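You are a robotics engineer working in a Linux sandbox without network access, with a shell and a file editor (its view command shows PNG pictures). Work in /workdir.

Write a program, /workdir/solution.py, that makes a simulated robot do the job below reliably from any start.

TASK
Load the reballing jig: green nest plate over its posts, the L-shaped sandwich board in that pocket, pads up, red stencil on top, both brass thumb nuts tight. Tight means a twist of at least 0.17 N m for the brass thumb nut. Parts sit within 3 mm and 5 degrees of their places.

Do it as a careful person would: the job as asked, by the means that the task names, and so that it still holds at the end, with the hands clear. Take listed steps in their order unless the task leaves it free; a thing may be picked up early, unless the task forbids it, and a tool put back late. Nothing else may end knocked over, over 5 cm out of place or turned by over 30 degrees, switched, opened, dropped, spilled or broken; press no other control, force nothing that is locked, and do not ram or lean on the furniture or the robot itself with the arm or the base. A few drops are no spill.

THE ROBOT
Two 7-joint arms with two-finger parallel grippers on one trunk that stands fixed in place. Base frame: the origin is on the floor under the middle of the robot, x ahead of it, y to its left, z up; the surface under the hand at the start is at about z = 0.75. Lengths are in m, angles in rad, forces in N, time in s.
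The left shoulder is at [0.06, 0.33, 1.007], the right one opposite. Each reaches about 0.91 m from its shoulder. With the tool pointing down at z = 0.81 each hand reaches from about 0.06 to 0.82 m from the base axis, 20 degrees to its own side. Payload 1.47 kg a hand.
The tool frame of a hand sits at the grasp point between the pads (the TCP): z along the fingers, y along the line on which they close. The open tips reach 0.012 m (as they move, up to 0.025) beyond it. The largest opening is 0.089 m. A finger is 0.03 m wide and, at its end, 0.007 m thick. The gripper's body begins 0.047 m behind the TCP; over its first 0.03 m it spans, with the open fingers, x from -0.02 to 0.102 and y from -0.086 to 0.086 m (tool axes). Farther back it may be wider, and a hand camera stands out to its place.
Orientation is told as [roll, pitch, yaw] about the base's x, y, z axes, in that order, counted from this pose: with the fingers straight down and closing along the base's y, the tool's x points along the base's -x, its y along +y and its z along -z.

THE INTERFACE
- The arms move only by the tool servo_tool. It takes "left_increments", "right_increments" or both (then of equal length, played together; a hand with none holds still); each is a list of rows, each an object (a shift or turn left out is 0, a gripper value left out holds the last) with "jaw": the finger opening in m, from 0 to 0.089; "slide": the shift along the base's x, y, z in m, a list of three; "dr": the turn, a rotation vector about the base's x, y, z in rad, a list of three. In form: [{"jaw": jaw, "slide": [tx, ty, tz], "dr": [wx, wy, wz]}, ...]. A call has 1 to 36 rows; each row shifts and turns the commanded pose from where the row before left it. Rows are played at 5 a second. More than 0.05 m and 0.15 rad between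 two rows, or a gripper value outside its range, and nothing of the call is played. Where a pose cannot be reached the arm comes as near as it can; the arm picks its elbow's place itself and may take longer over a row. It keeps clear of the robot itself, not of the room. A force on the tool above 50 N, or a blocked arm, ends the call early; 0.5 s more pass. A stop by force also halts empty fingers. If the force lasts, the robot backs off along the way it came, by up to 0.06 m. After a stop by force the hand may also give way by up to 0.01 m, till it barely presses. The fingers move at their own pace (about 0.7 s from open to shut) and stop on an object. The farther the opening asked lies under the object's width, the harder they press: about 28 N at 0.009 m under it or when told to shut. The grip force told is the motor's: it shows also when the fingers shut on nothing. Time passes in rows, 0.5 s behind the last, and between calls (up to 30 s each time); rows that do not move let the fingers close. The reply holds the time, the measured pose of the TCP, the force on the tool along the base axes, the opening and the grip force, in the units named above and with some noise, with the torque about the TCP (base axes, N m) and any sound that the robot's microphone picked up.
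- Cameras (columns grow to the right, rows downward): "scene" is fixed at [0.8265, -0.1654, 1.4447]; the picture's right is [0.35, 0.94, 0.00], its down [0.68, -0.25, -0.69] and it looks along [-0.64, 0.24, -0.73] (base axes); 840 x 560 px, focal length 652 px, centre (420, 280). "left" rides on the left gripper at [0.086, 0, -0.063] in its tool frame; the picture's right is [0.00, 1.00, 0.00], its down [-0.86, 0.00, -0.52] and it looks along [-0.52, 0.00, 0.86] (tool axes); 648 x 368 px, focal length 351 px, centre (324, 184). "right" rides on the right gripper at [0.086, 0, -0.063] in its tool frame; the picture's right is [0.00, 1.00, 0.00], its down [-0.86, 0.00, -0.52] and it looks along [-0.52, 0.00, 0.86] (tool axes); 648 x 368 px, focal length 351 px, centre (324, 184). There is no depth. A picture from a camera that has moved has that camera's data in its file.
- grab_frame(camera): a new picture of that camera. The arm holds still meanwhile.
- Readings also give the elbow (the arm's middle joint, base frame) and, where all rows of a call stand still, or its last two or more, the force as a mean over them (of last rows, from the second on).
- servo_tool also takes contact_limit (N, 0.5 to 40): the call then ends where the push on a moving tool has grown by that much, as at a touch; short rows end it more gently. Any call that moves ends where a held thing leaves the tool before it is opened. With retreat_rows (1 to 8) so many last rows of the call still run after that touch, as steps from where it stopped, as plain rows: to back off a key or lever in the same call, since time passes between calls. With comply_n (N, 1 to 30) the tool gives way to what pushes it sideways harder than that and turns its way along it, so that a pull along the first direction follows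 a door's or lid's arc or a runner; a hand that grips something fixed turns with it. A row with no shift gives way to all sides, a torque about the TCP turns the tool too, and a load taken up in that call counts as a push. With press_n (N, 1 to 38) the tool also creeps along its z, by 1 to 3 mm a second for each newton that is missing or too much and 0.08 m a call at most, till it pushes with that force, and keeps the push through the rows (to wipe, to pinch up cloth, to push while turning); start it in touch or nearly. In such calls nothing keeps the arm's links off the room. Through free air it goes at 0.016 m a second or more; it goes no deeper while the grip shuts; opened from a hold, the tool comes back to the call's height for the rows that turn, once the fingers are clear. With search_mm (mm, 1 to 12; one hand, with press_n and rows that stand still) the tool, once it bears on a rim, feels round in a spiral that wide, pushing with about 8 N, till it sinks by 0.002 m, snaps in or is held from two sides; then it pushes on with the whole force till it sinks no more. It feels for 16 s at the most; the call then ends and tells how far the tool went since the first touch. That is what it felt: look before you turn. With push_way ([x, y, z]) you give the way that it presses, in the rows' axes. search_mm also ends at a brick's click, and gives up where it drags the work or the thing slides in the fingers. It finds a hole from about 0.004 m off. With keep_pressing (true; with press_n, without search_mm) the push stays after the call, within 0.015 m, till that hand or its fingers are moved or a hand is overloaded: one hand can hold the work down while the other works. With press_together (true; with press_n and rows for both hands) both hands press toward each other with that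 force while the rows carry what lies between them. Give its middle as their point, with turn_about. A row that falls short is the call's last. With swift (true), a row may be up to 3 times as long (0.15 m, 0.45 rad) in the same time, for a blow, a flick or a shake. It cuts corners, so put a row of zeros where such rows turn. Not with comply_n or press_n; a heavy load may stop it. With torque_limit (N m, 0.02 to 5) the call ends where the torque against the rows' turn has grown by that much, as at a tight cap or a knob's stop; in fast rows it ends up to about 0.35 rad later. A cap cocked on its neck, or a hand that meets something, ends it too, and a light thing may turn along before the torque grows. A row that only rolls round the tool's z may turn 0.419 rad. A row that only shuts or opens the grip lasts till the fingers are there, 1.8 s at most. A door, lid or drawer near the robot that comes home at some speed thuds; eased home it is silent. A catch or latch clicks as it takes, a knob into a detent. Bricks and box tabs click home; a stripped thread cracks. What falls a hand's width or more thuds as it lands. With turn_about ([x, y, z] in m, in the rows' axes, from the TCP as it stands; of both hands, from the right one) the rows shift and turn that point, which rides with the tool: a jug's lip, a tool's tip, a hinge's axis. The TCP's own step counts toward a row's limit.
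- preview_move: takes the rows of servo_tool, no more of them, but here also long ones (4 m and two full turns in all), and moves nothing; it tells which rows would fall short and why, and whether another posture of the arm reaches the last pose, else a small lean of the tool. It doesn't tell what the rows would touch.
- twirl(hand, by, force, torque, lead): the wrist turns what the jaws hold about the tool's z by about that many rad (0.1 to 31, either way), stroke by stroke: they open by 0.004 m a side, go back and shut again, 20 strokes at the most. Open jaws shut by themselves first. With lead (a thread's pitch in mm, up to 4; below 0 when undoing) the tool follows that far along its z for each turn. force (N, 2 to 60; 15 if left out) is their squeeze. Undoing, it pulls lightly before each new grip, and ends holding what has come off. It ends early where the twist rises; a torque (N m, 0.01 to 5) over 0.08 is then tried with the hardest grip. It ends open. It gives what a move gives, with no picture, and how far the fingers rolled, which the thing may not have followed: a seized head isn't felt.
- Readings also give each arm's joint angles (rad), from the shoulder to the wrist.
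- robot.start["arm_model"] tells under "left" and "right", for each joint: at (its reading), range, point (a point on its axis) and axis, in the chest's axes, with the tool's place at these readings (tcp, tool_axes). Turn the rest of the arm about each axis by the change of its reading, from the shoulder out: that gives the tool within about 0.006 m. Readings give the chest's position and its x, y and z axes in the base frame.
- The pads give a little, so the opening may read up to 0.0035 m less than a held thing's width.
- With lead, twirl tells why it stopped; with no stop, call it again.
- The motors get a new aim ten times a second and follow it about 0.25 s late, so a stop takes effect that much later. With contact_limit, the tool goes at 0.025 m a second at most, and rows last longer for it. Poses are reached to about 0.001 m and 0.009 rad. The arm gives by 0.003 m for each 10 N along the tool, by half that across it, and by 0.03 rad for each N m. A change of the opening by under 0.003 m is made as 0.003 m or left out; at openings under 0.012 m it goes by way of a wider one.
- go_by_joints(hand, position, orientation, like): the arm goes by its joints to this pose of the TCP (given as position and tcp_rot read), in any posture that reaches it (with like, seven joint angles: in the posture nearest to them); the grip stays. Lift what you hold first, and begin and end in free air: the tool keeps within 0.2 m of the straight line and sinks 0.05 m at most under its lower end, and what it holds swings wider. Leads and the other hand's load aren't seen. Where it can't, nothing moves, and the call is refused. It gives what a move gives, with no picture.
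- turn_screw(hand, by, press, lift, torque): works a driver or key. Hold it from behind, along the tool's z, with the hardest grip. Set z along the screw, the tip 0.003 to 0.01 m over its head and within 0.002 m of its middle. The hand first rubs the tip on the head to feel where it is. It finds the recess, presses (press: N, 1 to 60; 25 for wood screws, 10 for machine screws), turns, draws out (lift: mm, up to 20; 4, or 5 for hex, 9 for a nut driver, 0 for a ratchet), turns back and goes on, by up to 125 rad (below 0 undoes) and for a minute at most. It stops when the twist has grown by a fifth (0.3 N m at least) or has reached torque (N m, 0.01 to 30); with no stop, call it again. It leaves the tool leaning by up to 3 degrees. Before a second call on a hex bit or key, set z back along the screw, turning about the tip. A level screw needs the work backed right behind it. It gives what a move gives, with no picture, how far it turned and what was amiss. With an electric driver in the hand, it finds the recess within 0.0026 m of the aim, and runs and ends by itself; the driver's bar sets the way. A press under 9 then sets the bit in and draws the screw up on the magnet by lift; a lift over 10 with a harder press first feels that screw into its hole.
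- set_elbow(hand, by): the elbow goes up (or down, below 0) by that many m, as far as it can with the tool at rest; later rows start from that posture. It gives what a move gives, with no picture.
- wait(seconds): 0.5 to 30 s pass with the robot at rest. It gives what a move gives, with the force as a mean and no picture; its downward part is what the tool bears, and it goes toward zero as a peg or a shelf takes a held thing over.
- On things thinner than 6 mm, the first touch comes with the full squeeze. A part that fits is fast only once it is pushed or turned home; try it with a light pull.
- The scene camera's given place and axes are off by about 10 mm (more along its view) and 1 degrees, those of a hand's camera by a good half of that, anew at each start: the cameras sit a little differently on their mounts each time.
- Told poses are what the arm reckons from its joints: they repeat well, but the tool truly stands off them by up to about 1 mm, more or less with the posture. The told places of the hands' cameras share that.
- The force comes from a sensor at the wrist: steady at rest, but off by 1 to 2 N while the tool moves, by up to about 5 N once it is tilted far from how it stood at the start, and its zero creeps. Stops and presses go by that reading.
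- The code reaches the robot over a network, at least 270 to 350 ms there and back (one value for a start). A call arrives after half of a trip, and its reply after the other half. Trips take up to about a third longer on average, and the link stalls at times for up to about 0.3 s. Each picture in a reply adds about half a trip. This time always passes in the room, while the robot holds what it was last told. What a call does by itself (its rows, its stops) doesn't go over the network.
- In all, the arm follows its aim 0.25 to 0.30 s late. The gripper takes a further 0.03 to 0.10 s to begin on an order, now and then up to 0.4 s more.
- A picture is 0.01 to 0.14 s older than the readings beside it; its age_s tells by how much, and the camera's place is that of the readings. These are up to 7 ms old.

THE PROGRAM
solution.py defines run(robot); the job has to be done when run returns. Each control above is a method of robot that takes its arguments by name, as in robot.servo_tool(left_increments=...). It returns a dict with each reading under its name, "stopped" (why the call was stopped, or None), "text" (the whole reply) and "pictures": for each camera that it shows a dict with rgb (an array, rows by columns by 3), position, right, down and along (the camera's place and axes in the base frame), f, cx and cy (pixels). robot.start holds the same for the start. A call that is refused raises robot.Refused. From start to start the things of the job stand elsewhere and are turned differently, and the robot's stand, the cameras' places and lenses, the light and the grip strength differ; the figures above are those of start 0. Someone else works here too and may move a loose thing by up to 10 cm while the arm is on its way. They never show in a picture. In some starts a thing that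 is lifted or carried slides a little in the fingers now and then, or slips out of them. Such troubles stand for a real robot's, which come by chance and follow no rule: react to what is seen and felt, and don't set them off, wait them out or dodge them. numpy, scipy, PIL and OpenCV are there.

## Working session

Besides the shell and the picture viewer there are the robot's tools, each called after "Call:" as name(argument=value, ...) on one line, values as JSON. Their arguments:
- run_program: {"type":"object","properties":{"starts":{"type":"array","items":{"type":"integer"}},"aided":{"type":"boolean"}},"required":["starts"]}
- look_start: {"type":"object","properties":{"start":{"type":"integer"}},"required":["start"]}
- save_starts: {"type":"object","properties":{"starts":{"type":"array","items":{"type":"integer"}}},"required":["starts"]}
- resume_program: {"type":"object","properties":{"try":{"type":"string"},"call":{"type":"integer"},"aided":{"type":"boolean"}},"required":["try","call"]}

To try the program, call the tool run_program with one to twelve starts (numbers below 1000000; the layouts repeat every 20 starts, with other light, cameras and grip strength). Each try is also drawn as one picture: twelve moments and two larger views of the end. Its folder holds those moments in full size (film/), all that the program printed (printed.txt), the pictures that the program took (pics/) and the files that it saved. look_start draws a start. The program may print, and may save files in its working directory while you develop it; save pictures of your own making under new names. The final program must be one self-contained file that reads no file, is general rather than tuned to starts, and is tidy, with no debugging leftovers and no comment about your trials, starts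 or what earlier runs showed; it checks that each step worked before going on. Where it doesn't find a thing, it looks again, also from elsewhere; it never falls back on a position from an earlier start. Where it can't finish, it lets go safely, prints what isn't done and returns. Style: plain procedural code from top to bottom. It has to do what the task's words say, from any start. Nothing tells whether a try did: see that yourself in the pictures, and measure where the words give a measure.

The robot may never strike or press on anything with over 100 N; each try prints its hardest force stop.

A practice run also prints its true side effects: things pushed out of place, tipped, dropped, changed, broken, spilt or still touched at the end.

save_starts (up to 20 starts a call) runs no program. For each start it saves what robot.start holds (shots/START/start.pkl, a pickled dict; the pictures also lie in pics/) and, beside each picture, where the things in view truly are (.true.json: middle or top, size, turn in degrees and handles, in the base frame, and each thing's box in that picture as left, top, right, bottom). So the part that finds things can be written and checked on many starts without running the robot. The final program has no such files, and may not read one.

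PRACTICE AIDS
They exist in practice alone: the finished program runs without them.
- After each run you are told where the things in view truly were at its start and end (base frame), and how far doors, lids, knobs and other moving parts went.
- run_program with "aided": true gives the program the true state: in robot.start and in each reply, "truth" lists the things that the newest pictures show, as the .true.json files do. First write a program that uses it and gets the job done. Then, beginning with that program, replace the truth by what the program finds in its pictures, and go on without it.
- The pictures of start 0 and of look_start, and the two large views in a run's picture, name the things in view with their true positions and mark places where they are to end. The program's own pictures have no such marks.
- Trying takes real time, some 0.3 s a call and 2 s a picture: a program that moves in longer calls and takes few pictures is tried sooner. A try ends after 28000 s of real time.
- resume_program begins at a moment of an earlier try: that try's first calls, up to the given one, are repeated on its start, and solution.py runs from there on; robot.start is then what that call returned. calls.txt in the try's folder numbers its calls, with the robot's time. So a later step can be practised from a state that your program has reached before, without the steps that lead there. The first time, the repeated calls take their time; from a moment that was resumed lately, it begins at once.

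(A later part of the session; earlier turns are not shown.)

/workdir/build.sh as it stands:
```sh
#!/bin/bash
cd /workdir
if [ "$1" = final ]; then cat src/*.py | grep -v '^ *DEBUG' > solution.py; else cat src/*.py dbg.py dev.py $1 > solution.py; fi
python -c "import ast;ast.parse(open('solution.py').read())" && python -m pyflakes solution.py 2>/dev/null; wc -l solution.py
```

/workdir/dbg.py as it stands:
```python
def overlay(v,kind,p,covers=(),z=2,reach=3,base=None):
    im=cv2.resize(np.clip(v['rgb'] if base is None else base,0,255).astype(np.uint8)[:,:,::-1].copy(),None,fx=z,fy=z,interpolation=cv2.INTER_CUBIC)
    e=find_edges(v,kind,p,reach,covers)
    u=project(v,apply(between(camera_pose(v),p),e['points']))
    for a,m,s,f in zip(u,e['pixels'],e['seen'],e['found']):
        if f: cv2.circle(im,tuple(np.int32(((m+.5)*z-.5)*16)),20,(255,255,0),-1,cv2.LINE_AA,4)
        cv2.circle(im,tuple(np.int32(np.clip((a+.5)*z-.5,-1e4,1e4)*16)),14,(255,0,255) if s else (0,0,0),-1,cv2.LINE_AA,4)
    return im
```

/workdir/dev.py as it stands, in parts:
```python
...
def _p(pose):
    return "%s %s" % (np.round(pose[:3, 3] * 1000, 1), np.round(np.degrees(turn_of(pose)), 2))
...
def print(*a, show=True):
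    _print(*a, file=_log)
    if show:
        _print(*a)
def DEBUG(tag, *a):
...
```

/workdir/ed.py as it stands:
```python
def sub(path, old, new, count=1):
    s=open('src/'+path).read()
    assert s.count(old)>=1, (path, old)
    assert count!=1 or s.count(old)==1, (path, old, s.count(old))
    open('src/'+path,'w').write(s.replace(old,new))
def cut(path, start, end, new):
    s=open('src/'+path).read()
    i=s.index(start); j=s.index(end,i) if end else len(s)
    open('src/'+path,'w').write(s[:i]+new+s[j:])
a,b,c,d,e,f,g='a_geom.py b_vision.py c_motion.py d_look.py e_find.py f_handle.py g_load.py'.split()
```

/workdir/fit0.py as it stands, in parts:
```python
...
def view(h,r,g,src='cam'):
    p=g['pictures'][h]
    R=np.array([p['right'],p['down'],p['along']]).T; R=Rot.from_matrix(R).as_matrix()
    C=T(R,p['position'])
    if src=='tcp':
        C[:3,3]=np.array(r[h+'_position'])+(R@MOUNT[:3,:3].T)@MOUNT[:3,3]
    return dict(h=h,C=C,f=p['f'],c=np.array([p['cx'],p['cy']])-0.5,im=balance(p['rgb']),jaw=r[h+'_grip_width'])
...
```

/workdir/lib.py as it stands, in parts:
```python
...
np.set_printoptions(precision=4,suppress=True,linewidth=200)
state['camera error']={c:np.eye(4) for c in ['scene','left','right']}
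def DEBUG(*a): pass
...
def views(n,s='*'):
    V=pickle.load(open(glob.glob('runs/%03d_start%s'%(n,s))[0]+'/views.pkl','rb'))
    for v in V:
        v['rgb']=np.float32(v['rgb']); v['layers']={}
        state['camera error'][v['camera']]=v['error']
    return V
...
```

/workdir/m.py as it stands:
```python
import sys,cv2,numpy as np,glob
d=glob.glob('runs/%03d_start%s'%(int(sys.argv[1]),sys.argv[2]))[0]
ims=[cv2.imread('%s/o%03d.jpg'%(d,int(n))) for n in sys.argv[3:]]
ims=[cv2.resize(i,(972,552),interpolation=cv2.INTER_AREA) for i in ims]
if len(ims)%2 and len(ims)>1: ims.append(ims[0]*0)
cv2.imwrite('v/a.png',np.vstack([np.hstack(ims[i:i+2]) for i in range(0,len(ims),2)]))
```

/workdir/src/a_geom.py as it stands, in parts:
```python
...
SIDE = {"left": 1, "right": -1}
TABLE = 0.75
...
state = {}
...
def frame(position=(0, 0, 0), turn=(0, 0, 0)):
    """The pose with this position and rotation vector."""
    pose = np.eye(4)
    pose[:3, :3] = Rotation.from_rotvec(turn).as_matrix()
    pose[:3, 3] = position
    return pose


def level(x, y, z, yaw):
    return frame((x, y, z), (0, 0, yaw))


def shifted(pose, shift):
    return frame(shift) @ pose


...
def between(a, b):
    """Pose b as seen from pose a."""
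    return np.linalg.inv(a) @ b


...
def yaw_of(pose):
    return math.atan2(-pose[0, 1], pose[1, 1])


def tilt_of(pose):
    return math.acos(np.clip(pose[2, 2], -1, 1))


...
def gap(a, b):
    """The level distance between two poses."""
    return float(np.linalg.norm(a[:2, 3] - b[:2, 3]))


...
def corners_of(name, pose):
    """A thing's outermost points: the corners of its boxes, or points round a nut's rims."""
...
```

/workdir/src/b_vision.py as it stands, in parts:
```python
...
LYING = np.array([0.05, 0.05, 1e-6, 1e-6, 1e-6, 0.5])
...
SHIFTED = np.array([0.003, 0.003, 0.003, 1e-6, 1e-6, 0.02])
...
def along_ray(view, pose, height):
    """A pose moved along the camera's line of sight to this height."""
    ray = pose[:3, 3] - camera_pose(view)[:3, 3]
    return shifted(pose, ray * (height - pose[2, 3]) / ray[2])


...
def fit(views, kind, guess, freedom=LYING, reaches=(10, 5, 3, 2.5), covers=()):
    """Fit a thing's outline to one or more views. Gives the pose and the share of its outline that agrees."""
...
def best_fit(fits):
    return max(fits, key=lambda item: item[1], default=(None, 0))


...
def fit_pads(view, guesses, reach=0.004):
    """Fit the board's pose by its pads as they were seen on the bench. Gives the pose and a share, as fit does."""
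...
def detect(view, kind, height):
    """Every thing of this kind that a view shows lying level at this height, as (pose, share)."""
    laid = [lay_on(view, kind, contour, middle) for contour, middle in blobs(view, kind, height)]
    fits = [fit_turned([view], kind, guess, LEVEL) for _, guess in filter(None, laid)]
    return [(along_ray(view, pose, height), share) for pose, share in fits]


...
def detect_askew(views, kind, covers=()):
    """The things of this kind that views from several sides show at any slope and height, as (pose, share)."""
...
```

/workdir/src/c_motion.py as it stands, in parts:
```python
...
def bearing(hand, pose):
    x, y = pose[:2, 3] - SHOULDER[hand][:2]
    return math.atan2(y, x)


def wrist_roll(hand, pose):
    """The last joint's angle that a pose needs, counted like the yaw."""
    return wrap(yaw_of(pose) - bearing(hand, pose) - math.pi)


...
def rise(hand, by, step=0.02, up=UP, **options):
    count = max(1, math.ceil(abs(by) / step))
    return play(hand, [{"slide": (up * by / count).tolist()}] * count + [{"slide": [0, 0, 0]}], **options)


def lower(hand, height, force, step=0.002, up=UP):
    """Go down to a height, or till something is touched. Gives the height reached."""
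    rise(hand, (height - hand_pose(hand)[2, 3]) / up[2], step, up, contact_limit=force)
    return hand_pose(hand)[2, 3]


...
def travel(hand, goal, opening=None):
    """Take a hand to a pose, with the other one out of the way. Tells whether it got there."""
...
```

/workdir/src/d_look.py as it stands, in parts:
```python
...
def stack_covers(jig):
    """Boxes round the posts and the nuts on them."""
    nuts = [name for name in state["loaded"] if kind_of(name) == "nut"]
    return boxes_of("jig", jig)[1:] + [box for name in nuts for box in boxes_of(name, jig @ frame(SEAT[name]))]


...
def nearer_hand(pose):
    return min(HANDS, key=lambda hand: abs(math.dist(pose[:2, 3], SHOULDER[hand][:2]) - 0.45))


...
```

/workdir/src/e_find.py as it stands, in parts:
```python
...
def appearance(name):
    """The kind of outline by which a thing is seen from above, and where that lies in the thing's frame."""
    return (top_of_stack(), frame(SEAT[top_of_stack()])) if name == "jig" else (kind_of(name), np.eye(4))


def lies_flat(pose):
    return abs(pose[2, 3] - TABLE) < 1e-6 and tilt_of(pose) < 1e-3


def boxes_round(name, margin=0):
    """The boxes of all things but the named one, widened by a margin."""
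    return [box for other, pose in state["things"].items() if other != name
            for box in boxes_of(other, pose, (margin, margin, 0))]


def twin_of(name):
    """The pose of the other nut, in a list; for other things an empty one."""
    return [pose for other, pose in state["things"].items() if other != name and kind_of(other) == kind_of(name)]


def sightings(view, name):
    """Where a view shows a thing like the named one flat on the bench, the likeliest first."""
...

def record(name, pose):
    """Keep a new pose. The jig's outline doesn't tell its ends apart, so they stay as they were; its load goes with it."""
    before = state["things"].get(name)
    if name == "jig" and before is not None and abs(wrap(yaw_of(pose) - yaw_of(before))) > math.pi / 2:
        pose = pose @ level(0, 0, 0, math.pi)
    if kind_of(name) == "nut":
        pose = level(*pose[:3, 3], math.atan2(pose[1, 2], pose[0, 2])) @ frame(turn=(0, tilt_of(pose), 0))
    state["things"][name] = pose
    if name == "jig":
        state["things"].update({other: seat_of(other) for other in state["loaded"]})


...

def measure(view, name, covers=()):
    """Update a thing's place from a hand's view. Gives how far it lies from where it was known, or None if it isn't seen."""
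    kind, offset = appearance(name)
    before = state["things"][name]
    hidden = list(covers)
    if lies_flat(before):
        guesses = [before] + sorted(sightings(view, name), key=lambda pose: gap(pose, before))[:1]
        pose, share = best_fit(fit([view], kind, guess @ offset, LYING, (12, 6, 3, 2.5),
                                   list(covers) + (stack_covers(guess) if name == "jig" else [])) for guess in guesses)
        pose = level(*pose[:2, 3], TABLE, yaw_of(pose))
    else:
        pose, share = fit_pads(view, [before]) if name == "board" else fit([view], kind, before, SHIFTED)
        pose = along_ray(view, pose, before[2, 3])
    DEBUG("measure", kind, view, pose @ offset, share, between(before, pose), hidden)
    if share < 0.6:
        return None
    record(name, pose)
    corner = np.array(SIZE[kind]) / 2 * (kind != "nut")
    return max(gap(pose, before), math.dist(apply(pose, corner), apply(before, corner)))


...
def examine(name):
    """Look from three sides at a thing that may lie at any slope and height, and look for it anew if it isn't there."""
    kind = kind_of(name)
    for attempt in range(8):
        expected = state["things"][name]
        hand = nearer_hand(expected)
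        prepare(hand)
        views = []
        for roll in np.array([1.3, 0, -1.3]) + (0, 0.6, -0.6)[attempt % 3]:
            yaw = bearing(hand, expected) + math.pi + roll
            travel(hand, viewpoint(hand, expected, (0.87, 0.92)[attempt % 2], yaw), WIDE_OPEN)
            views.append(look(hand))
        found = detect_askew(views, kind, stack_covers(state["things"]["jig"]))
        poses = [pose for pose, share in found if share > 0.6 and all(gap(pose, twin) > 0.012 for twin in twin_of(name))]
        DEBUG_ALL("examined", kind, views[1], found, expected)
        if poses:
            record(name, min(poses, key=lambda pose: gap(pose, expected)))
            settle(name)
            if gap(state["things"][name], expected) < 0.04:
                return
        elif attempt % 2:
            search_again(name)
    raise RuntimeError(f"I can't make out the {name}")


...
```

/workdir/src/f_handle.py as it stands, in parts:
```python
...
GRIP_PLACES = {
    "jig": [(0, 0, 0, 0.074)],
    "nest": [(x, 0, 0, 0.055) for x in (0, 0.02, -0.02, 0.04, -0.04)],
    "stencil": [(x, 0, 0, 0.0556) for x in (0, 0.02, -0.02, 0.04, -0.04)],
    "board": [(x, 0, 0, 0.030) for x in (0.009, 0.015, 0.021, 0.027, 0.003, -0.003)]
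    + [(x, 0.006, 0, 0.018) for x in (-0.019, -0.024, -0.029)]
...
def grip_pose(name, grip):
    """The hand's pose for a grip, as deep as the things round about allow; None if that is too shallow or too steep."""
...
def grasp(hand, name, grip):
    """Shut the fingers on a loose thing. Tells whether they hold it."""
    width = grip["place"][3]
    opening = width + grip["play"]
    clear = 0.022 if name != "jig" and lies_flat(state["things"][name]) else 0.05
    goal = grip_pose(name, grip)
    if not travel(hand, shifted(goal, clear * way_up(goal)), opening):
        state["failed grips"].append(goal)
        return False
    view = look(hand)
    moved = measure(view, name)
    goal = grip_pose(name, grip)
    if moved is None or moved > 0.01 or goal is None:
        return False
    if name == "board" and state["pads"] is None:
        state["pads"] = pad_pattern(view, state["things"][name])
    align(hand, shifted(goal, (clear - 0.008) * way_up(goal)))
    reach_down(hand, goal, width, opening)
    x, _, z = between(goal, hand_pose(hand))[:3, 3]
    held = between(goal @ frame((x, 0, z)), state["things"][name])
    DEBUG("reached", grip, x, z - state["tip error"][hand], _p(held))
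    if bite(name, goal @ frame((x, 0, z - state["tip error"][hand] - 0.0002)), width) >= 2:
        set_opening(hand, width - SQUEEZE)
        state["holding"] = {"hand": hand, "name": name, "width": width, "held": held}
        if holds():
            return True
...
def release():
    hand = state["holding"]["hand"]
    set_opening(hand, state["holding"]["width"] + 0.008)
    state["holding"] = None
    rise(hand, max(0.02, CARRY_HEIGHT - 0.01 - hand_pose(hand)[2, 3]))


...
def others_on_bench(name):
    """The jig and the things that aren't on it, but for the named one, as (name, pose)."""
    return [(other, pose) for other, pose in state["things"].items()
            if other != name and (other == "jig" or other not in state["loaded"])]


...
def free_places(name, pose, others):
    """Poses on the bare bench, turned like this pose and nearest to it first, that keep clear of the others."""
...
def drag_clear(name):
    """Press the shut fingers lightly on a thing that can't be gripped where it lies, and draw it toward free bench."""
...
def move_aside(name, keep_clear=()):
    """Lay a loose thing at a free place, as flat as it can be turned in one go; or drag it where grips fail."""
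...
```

View /workdir/v/a.png

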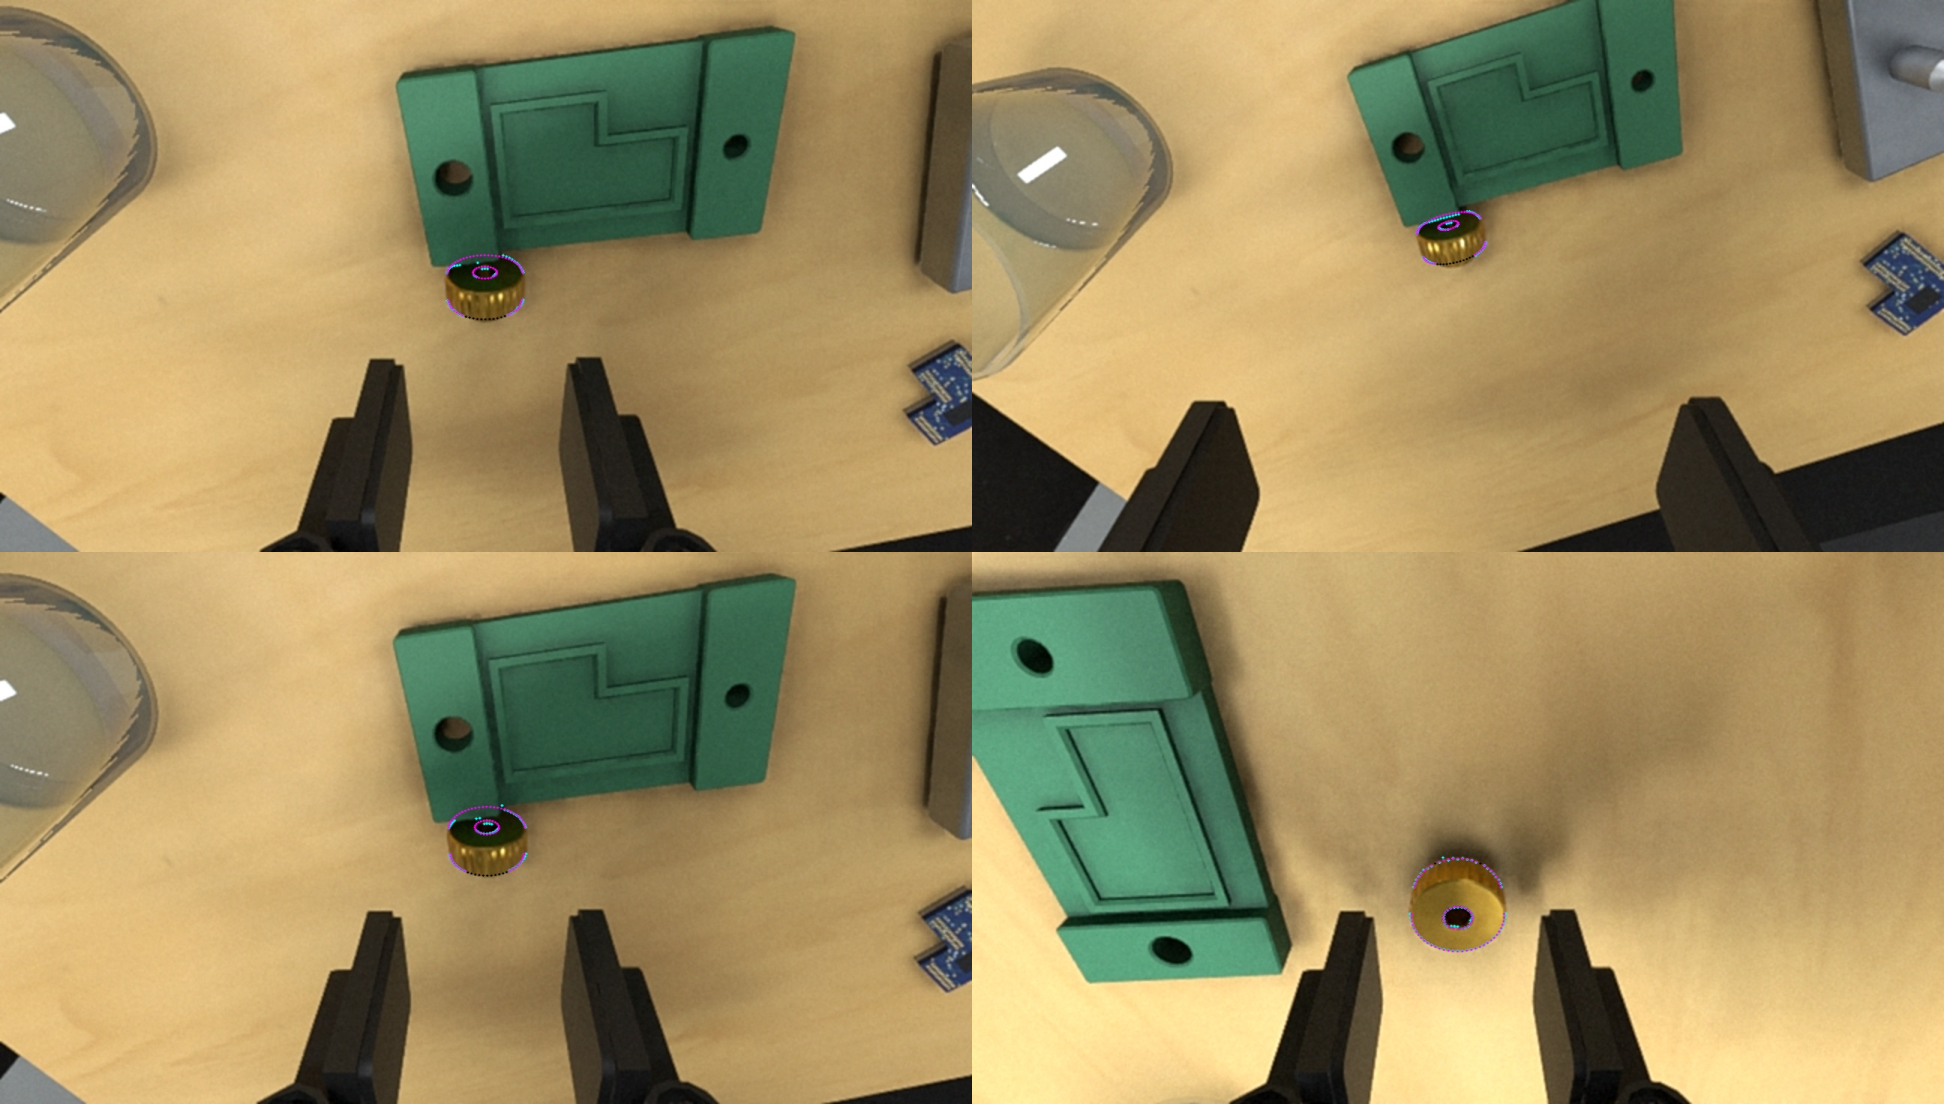

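```bash
cd /workdir; cat > /tmp/e.py <<'EOF'
exec(open('ed.py').read())
cut(e, 'def measure(view', '    record(name, pose)\n    corner', '''def measure(view, name, covers=()):
    """Update a thing's place from a hand's view. Gives how far it has moved, or None if it isn't seen."""
    kind, offset = appearance(name)
    before = state["things"][name]
    covers = list(covers) + ([] if name == "jig" else boxes_round(name))
    if lies_flat(before):
        guesses = [before] + sorted(sightings(view, name), key=lambda pose: gap(pose, before))[:1]
        pose, share = best_fit(fit([view], kind, guess @ offset, LYING, (12, 6, 3, 2.5),
                                   covers + (stack_covers(guess) if name == "jig" else [])) for guess in guesses)
        pose = level(*pose[:2, 3], TABLE, yaw_of(pose))
    else:
        pose, share = fit_pads(view, [before]) if name == "board" else fit([view], kind, before, SHIFTED, covers=covers)
        pose = along_ray(view, pose, before[2, 3])
    DEBUG("measure", kind, view, pose @ offset, share, between(before, pose), covers)
    if share < (0.6 if lies_flat(before) else 0.4):
        return None
''')
sub(e, '''        found = detect_askew(views, kind, stack_covers(state["things"]["jig"]))
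        poses = [pose for pose, share in found if share > 0.6 and all(gap(pose, twin) > 0.012 for twin in twin_of(name))]
''', '''        found = detect_askew(views, kind, boxes_round(name))
        poses = [pose for pose, share in found
                 if share > 0.6 - 0.02 * attempt and all(gap(pose, twin) > 0.012 for twin in twin_of(name))]
''')
sub(f, '''    moved = measure(view, name)
    goal = grip_pose(name, grip)
    if moved is None or moved > 0.01 or goal is None:
        return False
''', '''    moved = measure(view, name)
    if moved is None or grip_pose(name, grip) is None:
        state["failed grips"].append(goal)
        return False
    if moved > 0.01:
        return False
    goal = grip_pose(name, grip)
''')
EOF
python /tmp/e.py; ./build.sh
```

```text
1643 solution.py
```

Call:
resume_program(try="021_start1011", call=218, aided=true)

```text
start 1011: the program ran to its end; ended at 1251 s after 245 calls; force stops 0; side effects: none; picture: runs/026_start1011/film.png
truly, at the start (base frame, m): green nest plate middle [0.462, 0.298, 0.755], turned 86.0 degrees; sandwich board middle [0.364, 0.102, 0.752], turned -41.0 degrees; red stencil middle [0.402, -0.121, 0.754], turned -120.0 degrees; brass thumb nut middle [0.433, 0.105, 0.757], turned -131.0 degrees; brass thumb nut middle [0.472, 0.0, 0.757], turned -43.0 degrees; drinking glass middle [0.612, 0.405, 0.793], turned 90.0 degrees; reballing jig middle [0.515, 0.12, 0.774], turned -90.0 degrees; board brush middle [0.64, -0.078, 0.753], turned 121.0 degrees; battery charger plug middle [0.68, 0.49, 0.806], turned 0.0 degrees; polishing cloth middle [0.664, 0.156, 0.75], its own corners [[0.749, 0.116, 0.751], [0.703, 0.236, 0.75], [0.582, 0.196, 0.751], [0.628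, 0.076, 0.75]], 100% lying open; press weight middle [0.715, -0.14, 0.776], turned 66.0 degrees; old phone screen middle [0.66, -0.285, 0.751], turned 90.0 degrees; battery charger cord middle [0.755, 0.393, 0.759]; steel parts dish middle [0.715, 0.035, 0.758], turned 90.0 degrees; spare battery middle [0.795, 0.325, 0.752], turned 86.0 degrees; spare battery middle [0.8, 0.245, 0.752], turned 93.0 degrees
truly, at the end (base frame, m): green nest plate middle [0.515, 0.119, 0.773], turned -91.0 degrees; red stencil middle [0.515, 0.119, 0.783], turned -91.0 degrees; brass thumb nut middle [0.516, 0.158, 0.794], turned -163.0 degrees; brass thumb nut middle [0.514, 0.08, 0.794], turned 173.0 degrees; drinking glass middle [0.612, 0.405, 0.793], turned 90.0 degrees
truly, parts that move: third right small parts cabinet drawer slides from 0 (shut) to 125 (open) mm: 0 at the start, 0 to 0 on the way, 0 at the end; bottom right small parts cabinet drawer slides from 0 (shut) to 125 (open) mm: 0 at the start, 0 to 0 on the way, 0 at the end
The left arm can't unwind from here.
The left camera fits its views to 0.25 px.
The right camera fits its views to 0.31 px.
The nest is in its place.
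The board has slipped out of the fingers.
The board is in its place.
The stencil is in its place.
The nut 1 is in its place.
The nut 2 is in its place.
The jig is loaded and both nuts are tight.
```

```bash
cd /workdir; f=runs/026_start1011/debug.txt; grep -v "^   \. " $f | sed 's/np.float64//g; s/  */ /g' | cut -c1-170 | head -90
```

```text
The left arm can't unwind from here.
[528] survey ['nest', 'stencil', 'jig', 'board', 'nut 1', 'nut 2'] ['stencil'] ['[456.5 294.1 750. ] [ 0. -0. -94.62]', '[507.5 116. 750. ] [-0. -0. 89.41]', '[356.1 98.5
The left camera fits its views to 0.25 px.
The right camera fits its views to 0.31 px.
[609] #1 measure jig left [516.2 121.3 750. ] [ 0. 0. 89.8] share 1.00 | [ 5.5 -8.6 -0. ] [ 0. -0. 0.39]
[611] #2 measure jig left [516.2 121.3 750. ] [ 0. 0. 89.89] share 1.00 | [-0. -0.1 0. ] [0. 0. 0.09]
[611] vote 1.2696587
[617] #3 measure nest left [462.5 299.2 750. ] [ -0. -0. -94.3] share 1.00 | [ 0.3 -0.1 0. ] [ 0. 0. -0.04]
[617] grip left {'place': (0, 0, 0, 0.055), 'side': 3.141592653589793, 'lean': 0, 'play': 0.012, 'margin': 0.004}
[623] #4 measure nest left [462.2 299.2 750. ] [ -0. -0. -94.27] share 1.00 | [ 0. -0.3 0. ] [0. 0. 0.03]
[630] touch -0.0005 0.001
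[631] reached {'place': (0, 0, 0, 0.055), 'side': 3.141592653589793, 'lean': 0, 'play': 0.012, 'margin': 0.004} -0.0003 -0.0005 [ 0.3 -0. -22.9] [ -0. -0. -180.]
[642] #5 in hand nest left [517.6 121.7 816. ] [ 0.66 -0.3 89.85] share 1.00 | [ -0.2 0.7 -23.1] [ -0.86 -0. -179.85]
[642] #6 measure jig left [516.2 121.7 750. ] [ 0. 0. 90.03] share 1.00 | [0.3 0. 0. ] [0. 0. 0.14]
[651] #7 in hand nest left [516.2 122.2 799.7] [-0.48 0.03 89.67] share 1.00 | [ -0.2 0.3 -23.1] [ 0.93 0. 179.85]
[651] #8 measure jig left [516.3 121.8 750. ] [ 0. 0. 90.03] share 1.00 | [ 0.2 -0.1 0. ] [0. 0. 0.]
[657] lowered nest 0.0005
[664] #9 seated nest left [516.6 122.3 769.1] [ 0.43 -0.18 89.86] share 1.00 | [ 0.5 -0.4 1.1] [ 0.16 -0.39 -0.17]
The nest is in its place.
[671] #10 measure board left [361.9 99.7 750. ] [ 0. 0. 139.49] share 0.70 | [-2.6 3.3 -0. ] [-0. 0. 0.97]
[671] grip left {'place': (0.009, 0, 0, 0.03), 'side': 0, 'lean': 0, 'play': 0.012, 'margin': 0.004}
[676] #11 measure board left [364.7 103.7 750. ] [ 0. 0. 138.95] share 0.99 | [ 0.4 -4.8 0. ] [ 0. 0. -0.54]
[685] touch 0.0004 0.0008
[687] reached {'place': (0.009, 0, 0, 0.03), 'side': 0, 'lean': 0, 'play': 0.012, 'margin': 0.004} 0.0001 0.0003 [ -9.1 0. -26.6] [0. 0. 0.]
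[694] #12 in hand board left [516.5 122.1 812.9] [-0.02 -0.29 90.15] share 0.80 | [ -8.8 0.3 -26.5] [-0.14 -0.17 0.03]
[694] #13 measure nest left [516.3 123.2 768. ] [ 0. 0. 89.8] share 1.00 | [ 1.4 -0. 0. ] [ 0. 0. -0.24]
[700] #14 in hand board left [515.7 123.4 778.7] [ 0.07 -0.26 89.67] share 0.81 | [ -8.7 0.3 -26.5] [-0.06 -0.21 -0.05]
[700] #15 measure nest left [516. 121.1 768. ] [ 0. 0. 89.9] share 0.96 | [-2.1 0.2 0. ] [0. 0. 0.1]
[702] #16 in hand board left [516.2 121.2 779.8] [ 0.1 -0.27 89.68] share 0.81 | [ -8.7 0.3 -26.5] [-0.05 -0.24 -0.05]
[702] #17 measure nest left [516.2 121.3 768. ] [ 0. 0. 89.86] share 1.00 | [ 0.2 -0.1 0. ] [ 0. 0. -0.03]
[705] lowered board 0.0042
The board has slipped out of the fingers.
[721] #18 examined board left [515. 121.1 774.3] [ 0.06 -0.3 89.82] share 0.84 | [-8.2 3.8 24.3] [-0.15 -0.23 -0.37]
 tilt 0 middle [515. 121.1 776.6]
[725] #19 measure nest left [515.4 121.2 768. ] [ 0. 0. 89.96] share 1.00 | [-0.1 0.7 0. ] [0. 0. 0.1]
[725] #20 seated board left [515. 121.5 773.8] [ 0.16 0.05 89.98] share 0.73 | [ 0.3 0.4 -0.2] [ 0.14 -0.07 0.02]
The board is in its place.
[733] #21 measure stencil left [ 404.1 -119.4 750. ] [ 0. 0. 60.12] share 0.85 | [ 1.2 -0.9 0. ] [ 0. 0. -0.32]
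[733] grip left {'place': (0, 0, 0, 0.0556), 'side': 3.141592653589793, 'lean': 0, 'play': 0.012, 'margin': 0.004}
[738] #22 measure stencil left [ 404.7 -119.1 750. ] [ 0. 0. 60.12] share 1.00 | [ 0.5 -0.4 0. ] [ 0. 0. -0.]
[748] touch -0.0002 0.001
[749] reached {'place': (0, 0, 0, 0.0556), 'side': 3.141592653589793, 'lean': 0, 'play': 0.012, 'margin': 0.004} -0.0001 -0.0005 [ 0.1 0. -23. ] [ -0. -0. -180.]
[756] #23 in hand stencil left [515.7 121.3 817.8] [ 0.68 -0.59 89.88] share 1.00 | [ -0.4 0.2 -23. ] [ 1.28 0. 179.94]
[756] #24 measure nest left [516.1 121.7 768. ] [ 0. 0. 89.99] share 1.00 | [ 0.5 -0.6 0. ] [0. 0. 0.03]
[762] #25 in hand stencil left [516.1 121.9 800.6] [ 0.34 -0.16 89.85] share 1.00 | [ -0.5 0.4 -23. ] [ 1.3 0. 179.97]
[762] #26 measure nest left [516. 121.8 768. ] [ 0. 0. 89.91] share 1.00 | [0.1 0.1 0. ] [ 0. 0. -0.08]
[768] lowered stencil 0.0001
[775] #27 seated stencil left [516.4 122.1 779.5] [ 0.34 0.08 89.91] share 1.00 | [ 0.3 -0.4 0.5] [ 0.27 -0.17 -0. ]
The stencil is in its place.
[781] #28 measure nut left [434. 106.4 750. ] [ -0. -0. -173.96] share 1.00 | [-2.9 0.5 0. ] [ 0. 0. -0.]
[781] grip left {'place': (0.0, 0.0, (0.0), 0.024), 'side': 3.141592653589793, 'lean': 0, 'play': 0.012, 'margin': 0.004}
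[786] #29 measure nut left [434.5 106.1 750. ] [0. 0. 0.] share 0.95 | [ 0.4 -0.2 0. ] [0. 0. 0.]
[795] touch 0.0002 0.004
[796] reached {'place': (0.0, 0.0, (0.0), 0.024), 'side': 3.141592653589793, 'lean': 0, 'play': 0.012, 'margin': 0.004} 0.0001 -0.0004 [ -0.1 0. -29.4] [ -0. -0. -180.]
[803] #30 in hand nut 1 left [543.9 149.9 810.9] [ -0.04 -0.23 -20.2 ] share 0.88 | [ -0.1 0.1 -28.9] [ 0. -0. -180.]
[803] #31 measure stencil left [516.4 121. 779. ] [ 0. 0. 89.85] share 1.00 | [-0.9 -0.4 0. ] [ 0. 0. -0.06]
[812] #32 in hand nut 1 left [516.7 159.9 800.4] [ -0.04 -0.23 -20.66] share 0.89 | [ -0.2 0.2 -28.9] [ 0. 0. -180.]
[812] #33 measure stencil left [516.4 121.1 779. ] [ 0. 0. 89.87] share 1.00 | [0.1 0. 0. ] [0. 0. 0.02]
[815] lowered nut 1 0.0031
[835] searched -0.0007
[835] #34 measure stencil left [516.1 121.3 779. ] [ 0. 0. 89.79] share 1.00 | [0.2 0.3 0. ] [ 0. 0. -0.08]
[835] #35 nut height nut 1 left [516.4 160.3 793.1] [ 0. 0. 89.79] share 0.78 | [ 0. -0.2 0.3] [ 0. -0. -0.]
[840] #36 measure stencil left [515.9 121.3 779. ] [ 0. 0. 89.8] share 1.00 | [0. 0.2 0. ] [0. 0. 0.]
[891] twirl 13.003 6 None
[892] #37 measure stencil left [515.5 121.1 779. ] [ 0. 0. 89.88] share 1.00 | [-0.2 0.4 0. ] [0. 0. 0.09]
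[944] twirl 13.003 6 None
[946] #38 measure stencil left [515.7 121.4 779. ] [ 0. 0. 89.83] share 1.00 | [ 0.2 -0.2 0. ] [ 0. 0. -0.06]
[999] twirl 11.833 6 the twist at the wrist rose to the torque asked for
[1002] #39 measure stencil left [515.9 121.4 779. ] [ 0. 0. 89.69] share 1.00 | [ 0.1 -0.2 0. ] [ 0. 0. -0.13]
[1008] #40 measure stencil left [515.9 121.4 779. ] [ 0. 0. 89.72] share 1.00 | [-0.1 -0. 0. ] [0. 0. 0.03]
[1008] #41 nut height nut 1 left [516.5 160.4 787.3] [-0. -0. 89.72] share 0.78 | [ 0. -0.5 0.3] [-0. -0. -0.]
The nut 1 is in its place.
[1016] #42 measure nut left [557.4 53.8 750. ] [ -0. -0. -168.96] share 0.97 | [-4. -0.3 -0. ] [ 0. -0. 0.]
[1016] grip left {'place': (-0.0, 0.0, (2.0943951023931953), 0.024), 'side': 3.141592653589793, 'lean': 0, 'play': 0.012, 'margin': 0.004}
[1021] #43 measure nut left [557.9 53.8 750. ] [ 0. 0. -0.] share 0.98 | [0.5 0. 0. ] [ 0. -0. -0.]
[1031] touch 0.0003 0.004
[1032] reached {'place': (-0.0, 0.0, (2.0943951023931953), 0.024), 'side': 3.141592653589793, 'lean': 0, 'play': 0.012, 'margin': 0.004} -0.0002 -0.0001 [ 0.2 0. -30. ] [
[1042] #44 in hand nut 2 left [542.2 67.2 807.9] [ 0.28 -0.27 -148.51] share 0.93 | [ 0.3 0.2 -32.7] [ 0. 0. 60.]
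[1042] #45 measure stencil left [516.2 120.9 779. ] [ 0. 0. 89.83] share 0.97 | [-0.5 -0.4 0. ] [0. 0. 0.11]
[1046] #46 in hand nut 2 left [516.3 82.1 797.8] [ 0.22 -0.22 -148.4 ] share 0.88 | [ 0.4 0.1 -35.2] [-0. -0. 60.]
[1046] #47 measure stencil left [516.1 121. 779. ] [ 0. 0. 89.81] share 1.00 | [0.2 0.1 0. ] [ 0. 0. -0.02]
[1049] lowered nut 2 0.0029
[1069] searched -0.0009
[1069] #48 measure stencil left [516. 120.7 779. ] [ 0. 0. 89.87] share 1.00 | [-0.3 0.1 0. ] [0. 0. 0.06]
[1069] #49 nut height nut 2 left [516.5 81.9 793.6] [-0. 0. 89.87] share 0.89 | [ 0.1 -0.5 0.8] [-0. 0. 0.]
[1074] #50 measure stencil left [516. 121. 779.] [ 0. 0. 89.86] share 1.00 | [0.2 0.1 0. ] [ 0. 0. -0.01]
[1125] twirl 13.003 6 None
[1127] #51 measure stencil left [516.1 120.9 779. ] [ 0. 0. 89.83] share 1.00 | [-0.1 -0.2 0. ] [ 0. 0. -0.03]
[1182] twirl 13.003 6 None
[1183] #52 measure stencil left [516. 120. 779.] [ 0. 0. 89.31] share 1.00 | [-0.9 0.1 0. ] [ 0. 0. -0.52]
```

```bash
cd /workdir; python m.py 26 1011 10 11; grep -h "measure board" runs/0{19,20,26}*/debug.txt | sed 's/  */ /g' | awk '{for(i=1;i<=NF;i++) if($i=="share") printf "%s ", $(i+1)}'
```

```text
1.00 1.00 0.63 1.00 1.00 1.00 1.00 1.00 0.70 0.79 0.71 0.94 0.04 0.85 0.55 0.87 0.71 0.97 0.87 1.00 0.71 0.97 0.72 0.71 0.93 0.74 0.83 0.65 0.89 0.70 0.99 0.74 0.85 0.72 0.88 0.75 0.77 0.93 0.78 0.76 0.93 0.81 0.57 0.83 0.61 0.78 0.59 0.78 0.72 0.70 0.99 
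```

View /workdir/v/a.png

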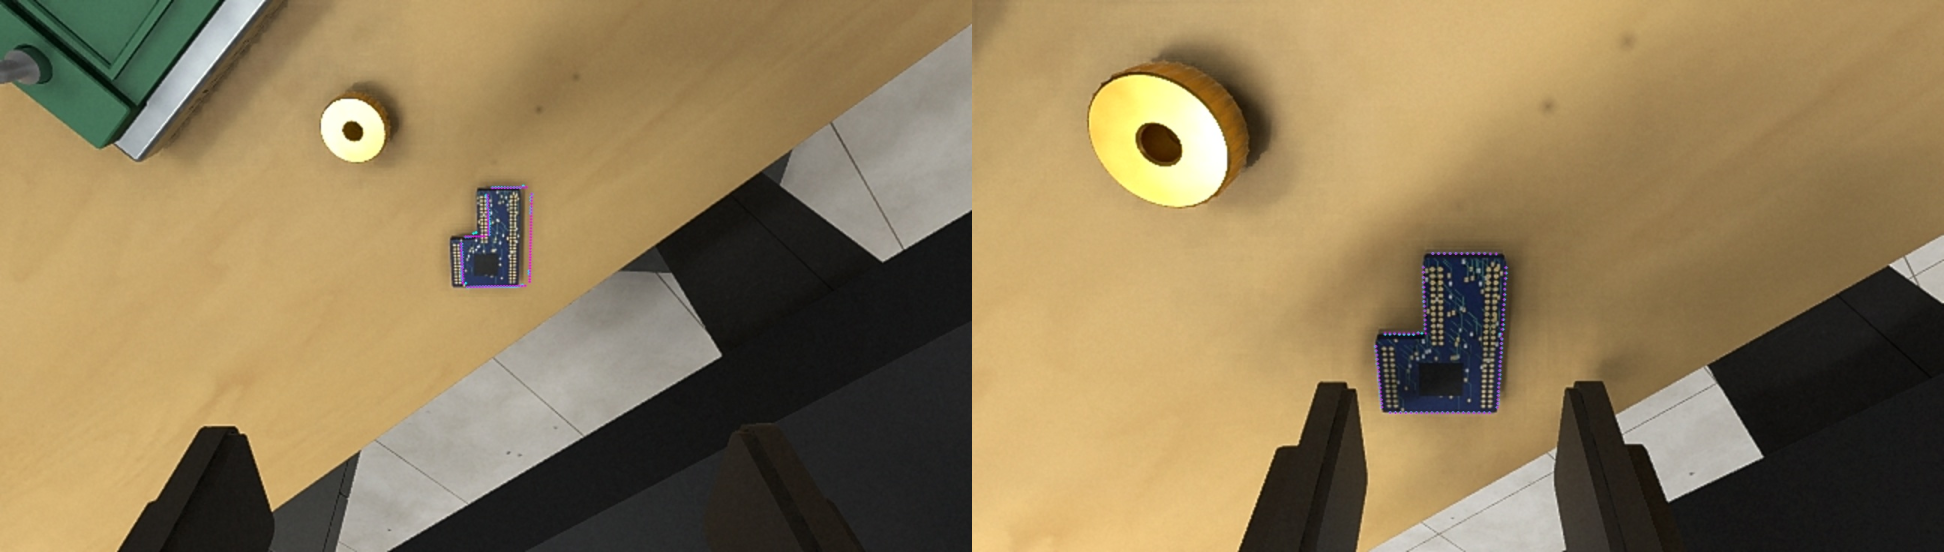

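```bash
cd /workdir; cat > t22.py <<'EOF'
import sys,time,re
exec(open('lib.py').read())
for d in sorted(glob.glob('runs/0*')):
    run,start=d[5:].split('_start')
    try: lines=open(d+'/debug.txt').read().split('\n')
    except: continue
    L=[l for l in lines if 'measure board' in l and ' 750. ]' in l]
    if not L or int(run)<13: continue
    try: V=views(int(run),start)
    except Exception as e: continue
    for l in L:
        t=int(l[1:l.index(']')]); nums=[float(x) for x in re.findall(r'-?\d+\.\d*',l[l.index('board'):])]
        v=[v for v in V if abs(v['time']-t)<0.6 and v['camera']!='scene']
        if not v: continue
        v=v[-1]; v.setdefault('covers',[]); state['camera error'][v['camera']]=v['error']
        p=level(nums[0]/1e3,nums[1]/1e3,TABLE,math.radians(nums[5]))
        b=best_fit(fit([v],'board',p@frame(s),LYING,(12,6,3,2.5)) for s in ((0,0,0),(0.004,0,0),(-0.004,0,0),(0,0.004,0),(0,-0.004,0)))
        print(run,start,t,'z %.2f'%v['hand'][2,3],nums[6],'-> %.2f'%b[1],'moved %.1f'%(gap(b[0],p)*1e3), 'detect',[(round(s,2),round(gap(q,b[0])*1e3,1)) for q,s in detect(v,'board',TABLE) if gap(q,p)<0.03])
EOF
python t22.py
```

```text
014 21 206 z 0.90 0.04 -> 0.09 moved 10.6 detect []
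014 21 209 z 0.86 0.99 -> 0.99 moved 0.1 detect [(np.float64(0.99), 0.1)]
014 21 213 z 0.80 0.99 -> 1.00 moved 0.0 detect [(np.float64(1.0), 0.0)]
019 28 273 z 0.90 1.0 -> 1.00 moved 0.0 detect [(np.float64(1.0), 0.1)]
019 28 278 z 0.80 1.0 -> 1.00 moved 0.0 detect [(np.float64(1.0), 0.1)]
019 30 155 z 0.90 0.63 -> 0.63 moved 0.0 detect [(np.float64(0.63), 0.0)]
019 30 161 z 0.80 1.0 -> 1.00 moved 0.0 detect [(np.float64(1.0), 0.0)]
019 39 203 z 0.90 1.0 -> 1.00 moved 0.0 detect [(np.float64(1.0), 0.0)]
019 39 208 z 0.80 1.0 -> 1.00 moved 0.0 detect [(np.float64(1.0), 0.4)]
020 1001 224 z 0.90 1.0 -> 1.00 moved 0.1 detect [(np.float64(1.0), 0.2)]
020 1001 229 z 0.80 1.0 -> 1.00 moved 0.0 detect [(np.float64(1.0), 0.1)]
020 1001 261 z 0.90 0.71 -> 1.00 moved 0.3 detect []
020 1002 200 z 0.90 0.87 -> 0.90 moved 0.2 detect []
020 1002 205 z 0.80 1.0 -> 1.00 moved 0.0 detect [(np.float64(1.0), 0.0)]
020 1003 208 z 0.90 0.71 -> 0.72 moved 0.0 detect [(np.float64(0.92), 0.6)]
020 1003 214 z 0.80 0.97 -> 0.97 moved 0.0 detect [(np.float64(0.98), 0.0)]
020 1003 243 z 0.80 0.93 -> 0.98 moved 0.0 detect [(np.float64(0.98), 0.0)]
020 1004 532 z 0.90 0.7 -> 0.70 moved 0.1 detect [(np.float64(0.43), 7.6)]
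020 1004 537 z 0.80 0.99 -> 0.99 moved 0.0 detect [(np.float64(0.99), 0.0)]
026 1011 671 z 0.90 0.7 -> 0.71 moved 0.0 detect [(np.float64(0.65), 9.9)]
026 1011 676 z 0.80 0.99 -> 0.99 moved 0.1 detect [(np.float64(0.99), 0.0)]
```

```bash
cd /workdir; cat > h3.py <<'EOF'


def show(name):
    examine(name)
    print("now", name, _p(state["things"][name]), "tilt", round(math.degrees(tilt_of(state["things"][name]))))
def mount(name):
    if name != "nest":
        raise RuntimeError("test over")
    for name in ("nut 1", "board"):
        show(name); drag_clear(name); show(name)
    name = "nut 1"
    hand = nearer_hand(state["things"][name])
    grips = [{"place": p, "side": s, "lean": -0.36, "play": 0.012, "margin": 0.004} for p in GRIP_PLACES["nut"][:12] for s in (0, math.pi)]
    grips = [g for g in grips if grip_pose(name, g) is not None]
    grip = min(grips, key=lambda g: abs(wrist_roll(hand, grip_pose(name, g))))
    if grasp(hand, name, grip):
        rise(hand, 0.05)
        held = state["holding"]["held"]
        place = next(p for p in free_places(name, shifted(state["things"]["jig"], [-0.02, 0, 0]), others_on_bench(name)))
        goal = level(*place[:3, 3], bearing(hand, place) + math.pi - 1.3 * SIDE[hand]) @ frame(turn=(0, 1.05, 0))
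        goal = shifted(goal, place[:3, 3] - (goal @ held)[:3, 3])
        goal = shifted(goal, [0, 0, TABLE - corners_of(name, goal @ held)[:, 2].min()])
        travel(hand, shifted(goal, [0, 0, 0.02])); lower(hand, goal[2, 3] - 0.01, 4.0)
        record(name, level(*place[:2, 3], TABLE, 0)); release()
        show(name)
        for k in range(2):
            drag_clear(name); show(name)
        for k in range(3):
            if not lies_flat(state["things"][name]):
                move_aside(name); show(name)
EOF
./build.sh h3.py
```

```text
1673 solution.py
```

Call:
run_program(starts=[1012,1013,1014], aided=true)

```text
start 1012: the program ran to its end; ended at 433 s after 180 calls; force stops 0; side effects: none; picture: runs/027_start1012/film.png
truly, at the start (base frame, m): green nest plate middle [0.493, 0.147, 0.755], turned -162.0 degrees; sandwich board middle [0.366, 0.001, 0.752], turned 12.0 degrees; red stencil middle [0.45, -0.314, 0.754], turned -1.0 degrees; brass thumb nut middle [0.514, -0.223, 0.757], turned -26.0 degrees; brass thumb nut middle [0.432, -0.001, 0.757], turned -33.0 degrees; reballing jig middle [0.515, -0.03, 0.774], turned -90.0 degrees; drinking glass middle [0.612, 0.255, 0.793], turned 90.0 degrees; polishing cloth middle [0.664, 0.007, 0.75], its own corners [[0.749, -0.034, 0.751], [0.703, 0.086, 0.75], [0.582, 0.046, 0.751], [0.628, -0.074, 0.75]], 100% lying open; battery charger plug middle [0.68, 0.34, 0.806], turned 0.0 degrees; board brush middle [0.64, -0.228, 0.753], turned 121.0 degrees; battery charger cord middle [0.755, 0.243, 0.759]; steel parts dish middle [0.715, -0.115, 0.758], turned 90.0 degrees; spare battery middle [0.8, 0.095, 0.752], turned 93.0 degrees; spare battery middle [0.795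, 0.175, 0.752], turned 86.0 degrees
truly, at the end (base frame, m): green nest plate middle [0.493, 0.147, 0.755], turned -162.0 degrees; sandwich board middle [0.373, -0.018, 0.752], turned 12.0 degrees; red stencil middle [0.45, -0.314, 0.754], turned -1.0 degrees; brass thumb nut middle [0.417, -0.067, 0.757], turned 10.0 degrees; brass thumb nut middle [0.432, -0.001, 0.757], turned -33.0 degrees; drinking glass middle [0.612, 0.255, 0.793], turned 90.0 degrees
truly, parts that move: right mat lid turns from 0 (shut) to 150 (open) degrees: -0 at the start, -0 to -0 on the way, -0 at the end
The left camera fits its views to 0.33 px.
The right camera fits its views to 0.42 px.
now nut 1 [ 513.4 -223.4  750. ] [0. 0. 0.] tilt 0
now nut 1 [ 558.3 -303.   750. ] [0. 0. 0.] tilt 0
now board [365.1   1.9 754.6] [   0.31   22.79 -168.05] tilt 15
now board [372.7 -17.3 756.1] [   5.48   23.48 -166.2 ] tilt 16
now nut 1 [433.1 -56.1 762. ] [ 53.76  77.94 -53.71] tilt 90
now nut 1 [424.3 -59.5 761.9] [ 53.74  77.07 -54.43] tilt 89
now nut 1 [415.3 -62.1 762. ] [ 51.66  78.86 -51.64] tilt 90
now nut 1 [416.1 -67.7 750. ] [0. 0. 0.] tilt 0
Stopped: test over
Not done: nest, board, stencil, nut 1, nut 2

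start 1013: the program ran to its end; ended at 353 s after 142 calls; force stops 0; side effects: none; picture: runs/027_start1013/film.png
truly, at the start (base frame, m): green nest plate middle [0.397, 0.24, 0.755], turned 162.0 degrees; sandwich board middle [0.389, 0.131, 0.752], turned -76.0 degrees; red stencil middle [0.419, -0.151, 0.754], turned 6.0 degrees; brass thumb nut middle [0.291, -0.071, 0.757], turned 155.0 degrees; brass thumb nut middle [0.317, -0.002, 0.757], turned 36.0 degrees; drinking glass middle [0.562, 0.355, 0.793], turned 90.0 degrees; reballing jig middle [0.465, 0.07, 0.774], turned -90.0 degrees; board brush middle [0.59, -0.128, 0.753], turned 121.0 degrees; battery charger plug middle [0.63, 0.44, 0.806], turned 0.0 degrees; press weight middle [0.665, -0.19, 0.776], turned 66.0 degrees; steel parts dish middle [0.665, -0.015, 0.758], turned 90.0 degrees; polishing cloth middle [0.614, 0.106, 0.75], its own corners [[0.699, 0.066, 0.751], [0.653, 0.186, 0.75], [0.532, 0.146, 0.751], [0.578, 0.026, 0.75]], 100% lying open
truly, at the end (base frame, m): green nest plate middle [0.397, 0.24, 0.755], turned 162.0 degrees; sandwich board middle [0.372, 0.141, 0.752], turned -76.0 degrees; red stencil middle [0.419, -0.151, 0.754], turned 6.0 degrees; brass thumb nut middle [0.291, -0.071, 0.757], turned 155.0 degrees; brass thumb nut middle [0.379, 0.056, 0.757], turned 118.0 degrees; old phone screen middle [0.61, -0.335, 0.751], turned 90.0 degrees
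The left camera fits its views to 0.38 px.
The right camera fits its views to 0.18 px.
now nut 1 [316.9  -3.  750. ] [0. 0. 0.] tilt 0
now nut 1 [305.7  13.  750. ] [0. 0. 0.] tilt 0
now board [389.4 129.5 750. ] [  0.    0.  103.8] tilt 0
now board [372.1 139.6 750. ] [  0.     0.   103.13] tilt 0
now nut 1 [382.5  63.7 761.9] [ 42.44  81.88 -42.91] tilt 89
now nut 1 [374.7  74.6 750. ] [0. 0. 0.] tilt 0
now nut 1 [379.1  55.1 750. ] [0. 0. 0.] tilt 0
Stopped: test over
Not done: nest, board, stencil, nut 1, nut 2

start 1014: the program ran to its end; ended at 473 s after 188 calls; force stops 0; side effects: none; picture: runs/027_start1014/film.png
truly, at the start (base frame, m): green nest plate middle [0.398, 0.174, 0.755], turned -113.0 degrees; sandwich board middle [0.286, -0.022, 0.752], turned -44.0 degrees; red stencil middle [0.438, -0.213, 0.754], turned -89.0 degrees; brass thumb nut middle [0.363, -0.078, 0.757], turned -148.0 degrees; brass thumb nut middle [0.306, 0.162, 0.757], turned 108.0 degrees; drinking glass middle [0.512, 0.305, 0.793], turned 90.0 degrees; board brush middle [0.54, -0.178, 0.753], turned 121.0 degrees; battery charger plug middle [0.58, 0.39, 0.806], turned 0.0 degrees; reballing jig middle [0.415, 0.02, 0.774], turned -90.0 degrees; press weight middle [0.615, -0.24, 0.776], turned 66.0 degrees; steel parts dish middle [0.615, -0.065, 0.758], turned 90.0 degrees; polishing cloth middle [0.564, 0.056, 0.75], its own corners [[0.649, 0.016, 0.751], [0.603, 0.136, 0.75], [0.482, 0.096, 0.751], [0.528, -0.024, 0.75]], 100% lying open; battery charger cord middle [0.655, 0.293, 0.759]; old phone screen middle [0.56, -0.385, 0.751], turned 90.0 degrees; spare battery middle [0.695, 0.225, 0.752], turned 86.0 degrees; spare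 battery middle [0.7, 0.145, 0.752], turned 93.0 degrees
truly, at the end (base frame, m): green nest plate middle [0.398, 0.174, 0.755], turned -113.0 degrees; sandwich board middle [0.275, -0.039, 0.752], turned -44.0 degrees; red stencil middle [0.438, -0.213, 0.754], turned -89.0 degrees; brass thumb nut middle [0.363, -0.078, 0.757], turned -148.0 degrees; brass thumb nut middle [0.33, -0.01, 0.757], turned -130.0 degrees; drinking glass middle [0.512, 0.305, 0.793], turned 90.0 degrees; old phone screen middle [0.56, -0.385, 0.751], turned 90.0 degrees
truly, parts that move: third right small parts cabinet drawer slides from 0 (shut) to 125 (open) mm: 0 at the start, 0 to 0 on the way, 0 at the end
The left camera fits its views to 0.48 px.
The right camera fits its views to 0.21 px.
now nut 1 [305.9 162.5 750. ] [0. 0. 0.] tilt 0
now nut 1 [297.9 145.2 750. ] [0. 0. 0.] tilt 0
now board [286.4 -20.3 755.8] [ -3.04 -20.01 128.87] tilt 16
now board [276.3 -38.5 750. ] [  0.     0.   136.21] tilt 0
now nut 1 [350.6  -6.8 764.3] [177.75  27.    -2.06] tilt 179
now nut 1 [331.8 -10.  764.3] [-139.41  112.53    1.62] tilt 179
now nut 1 [321.4   4.7 764.2] [-168.33   62.71    1.52] tilt 179
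now nut 1 [330.   -9.2 750. ] [0. 0. 0.] tilt 0
Stopped: test over
Not done: nest, board, stencil, nut 1, nut 2
```

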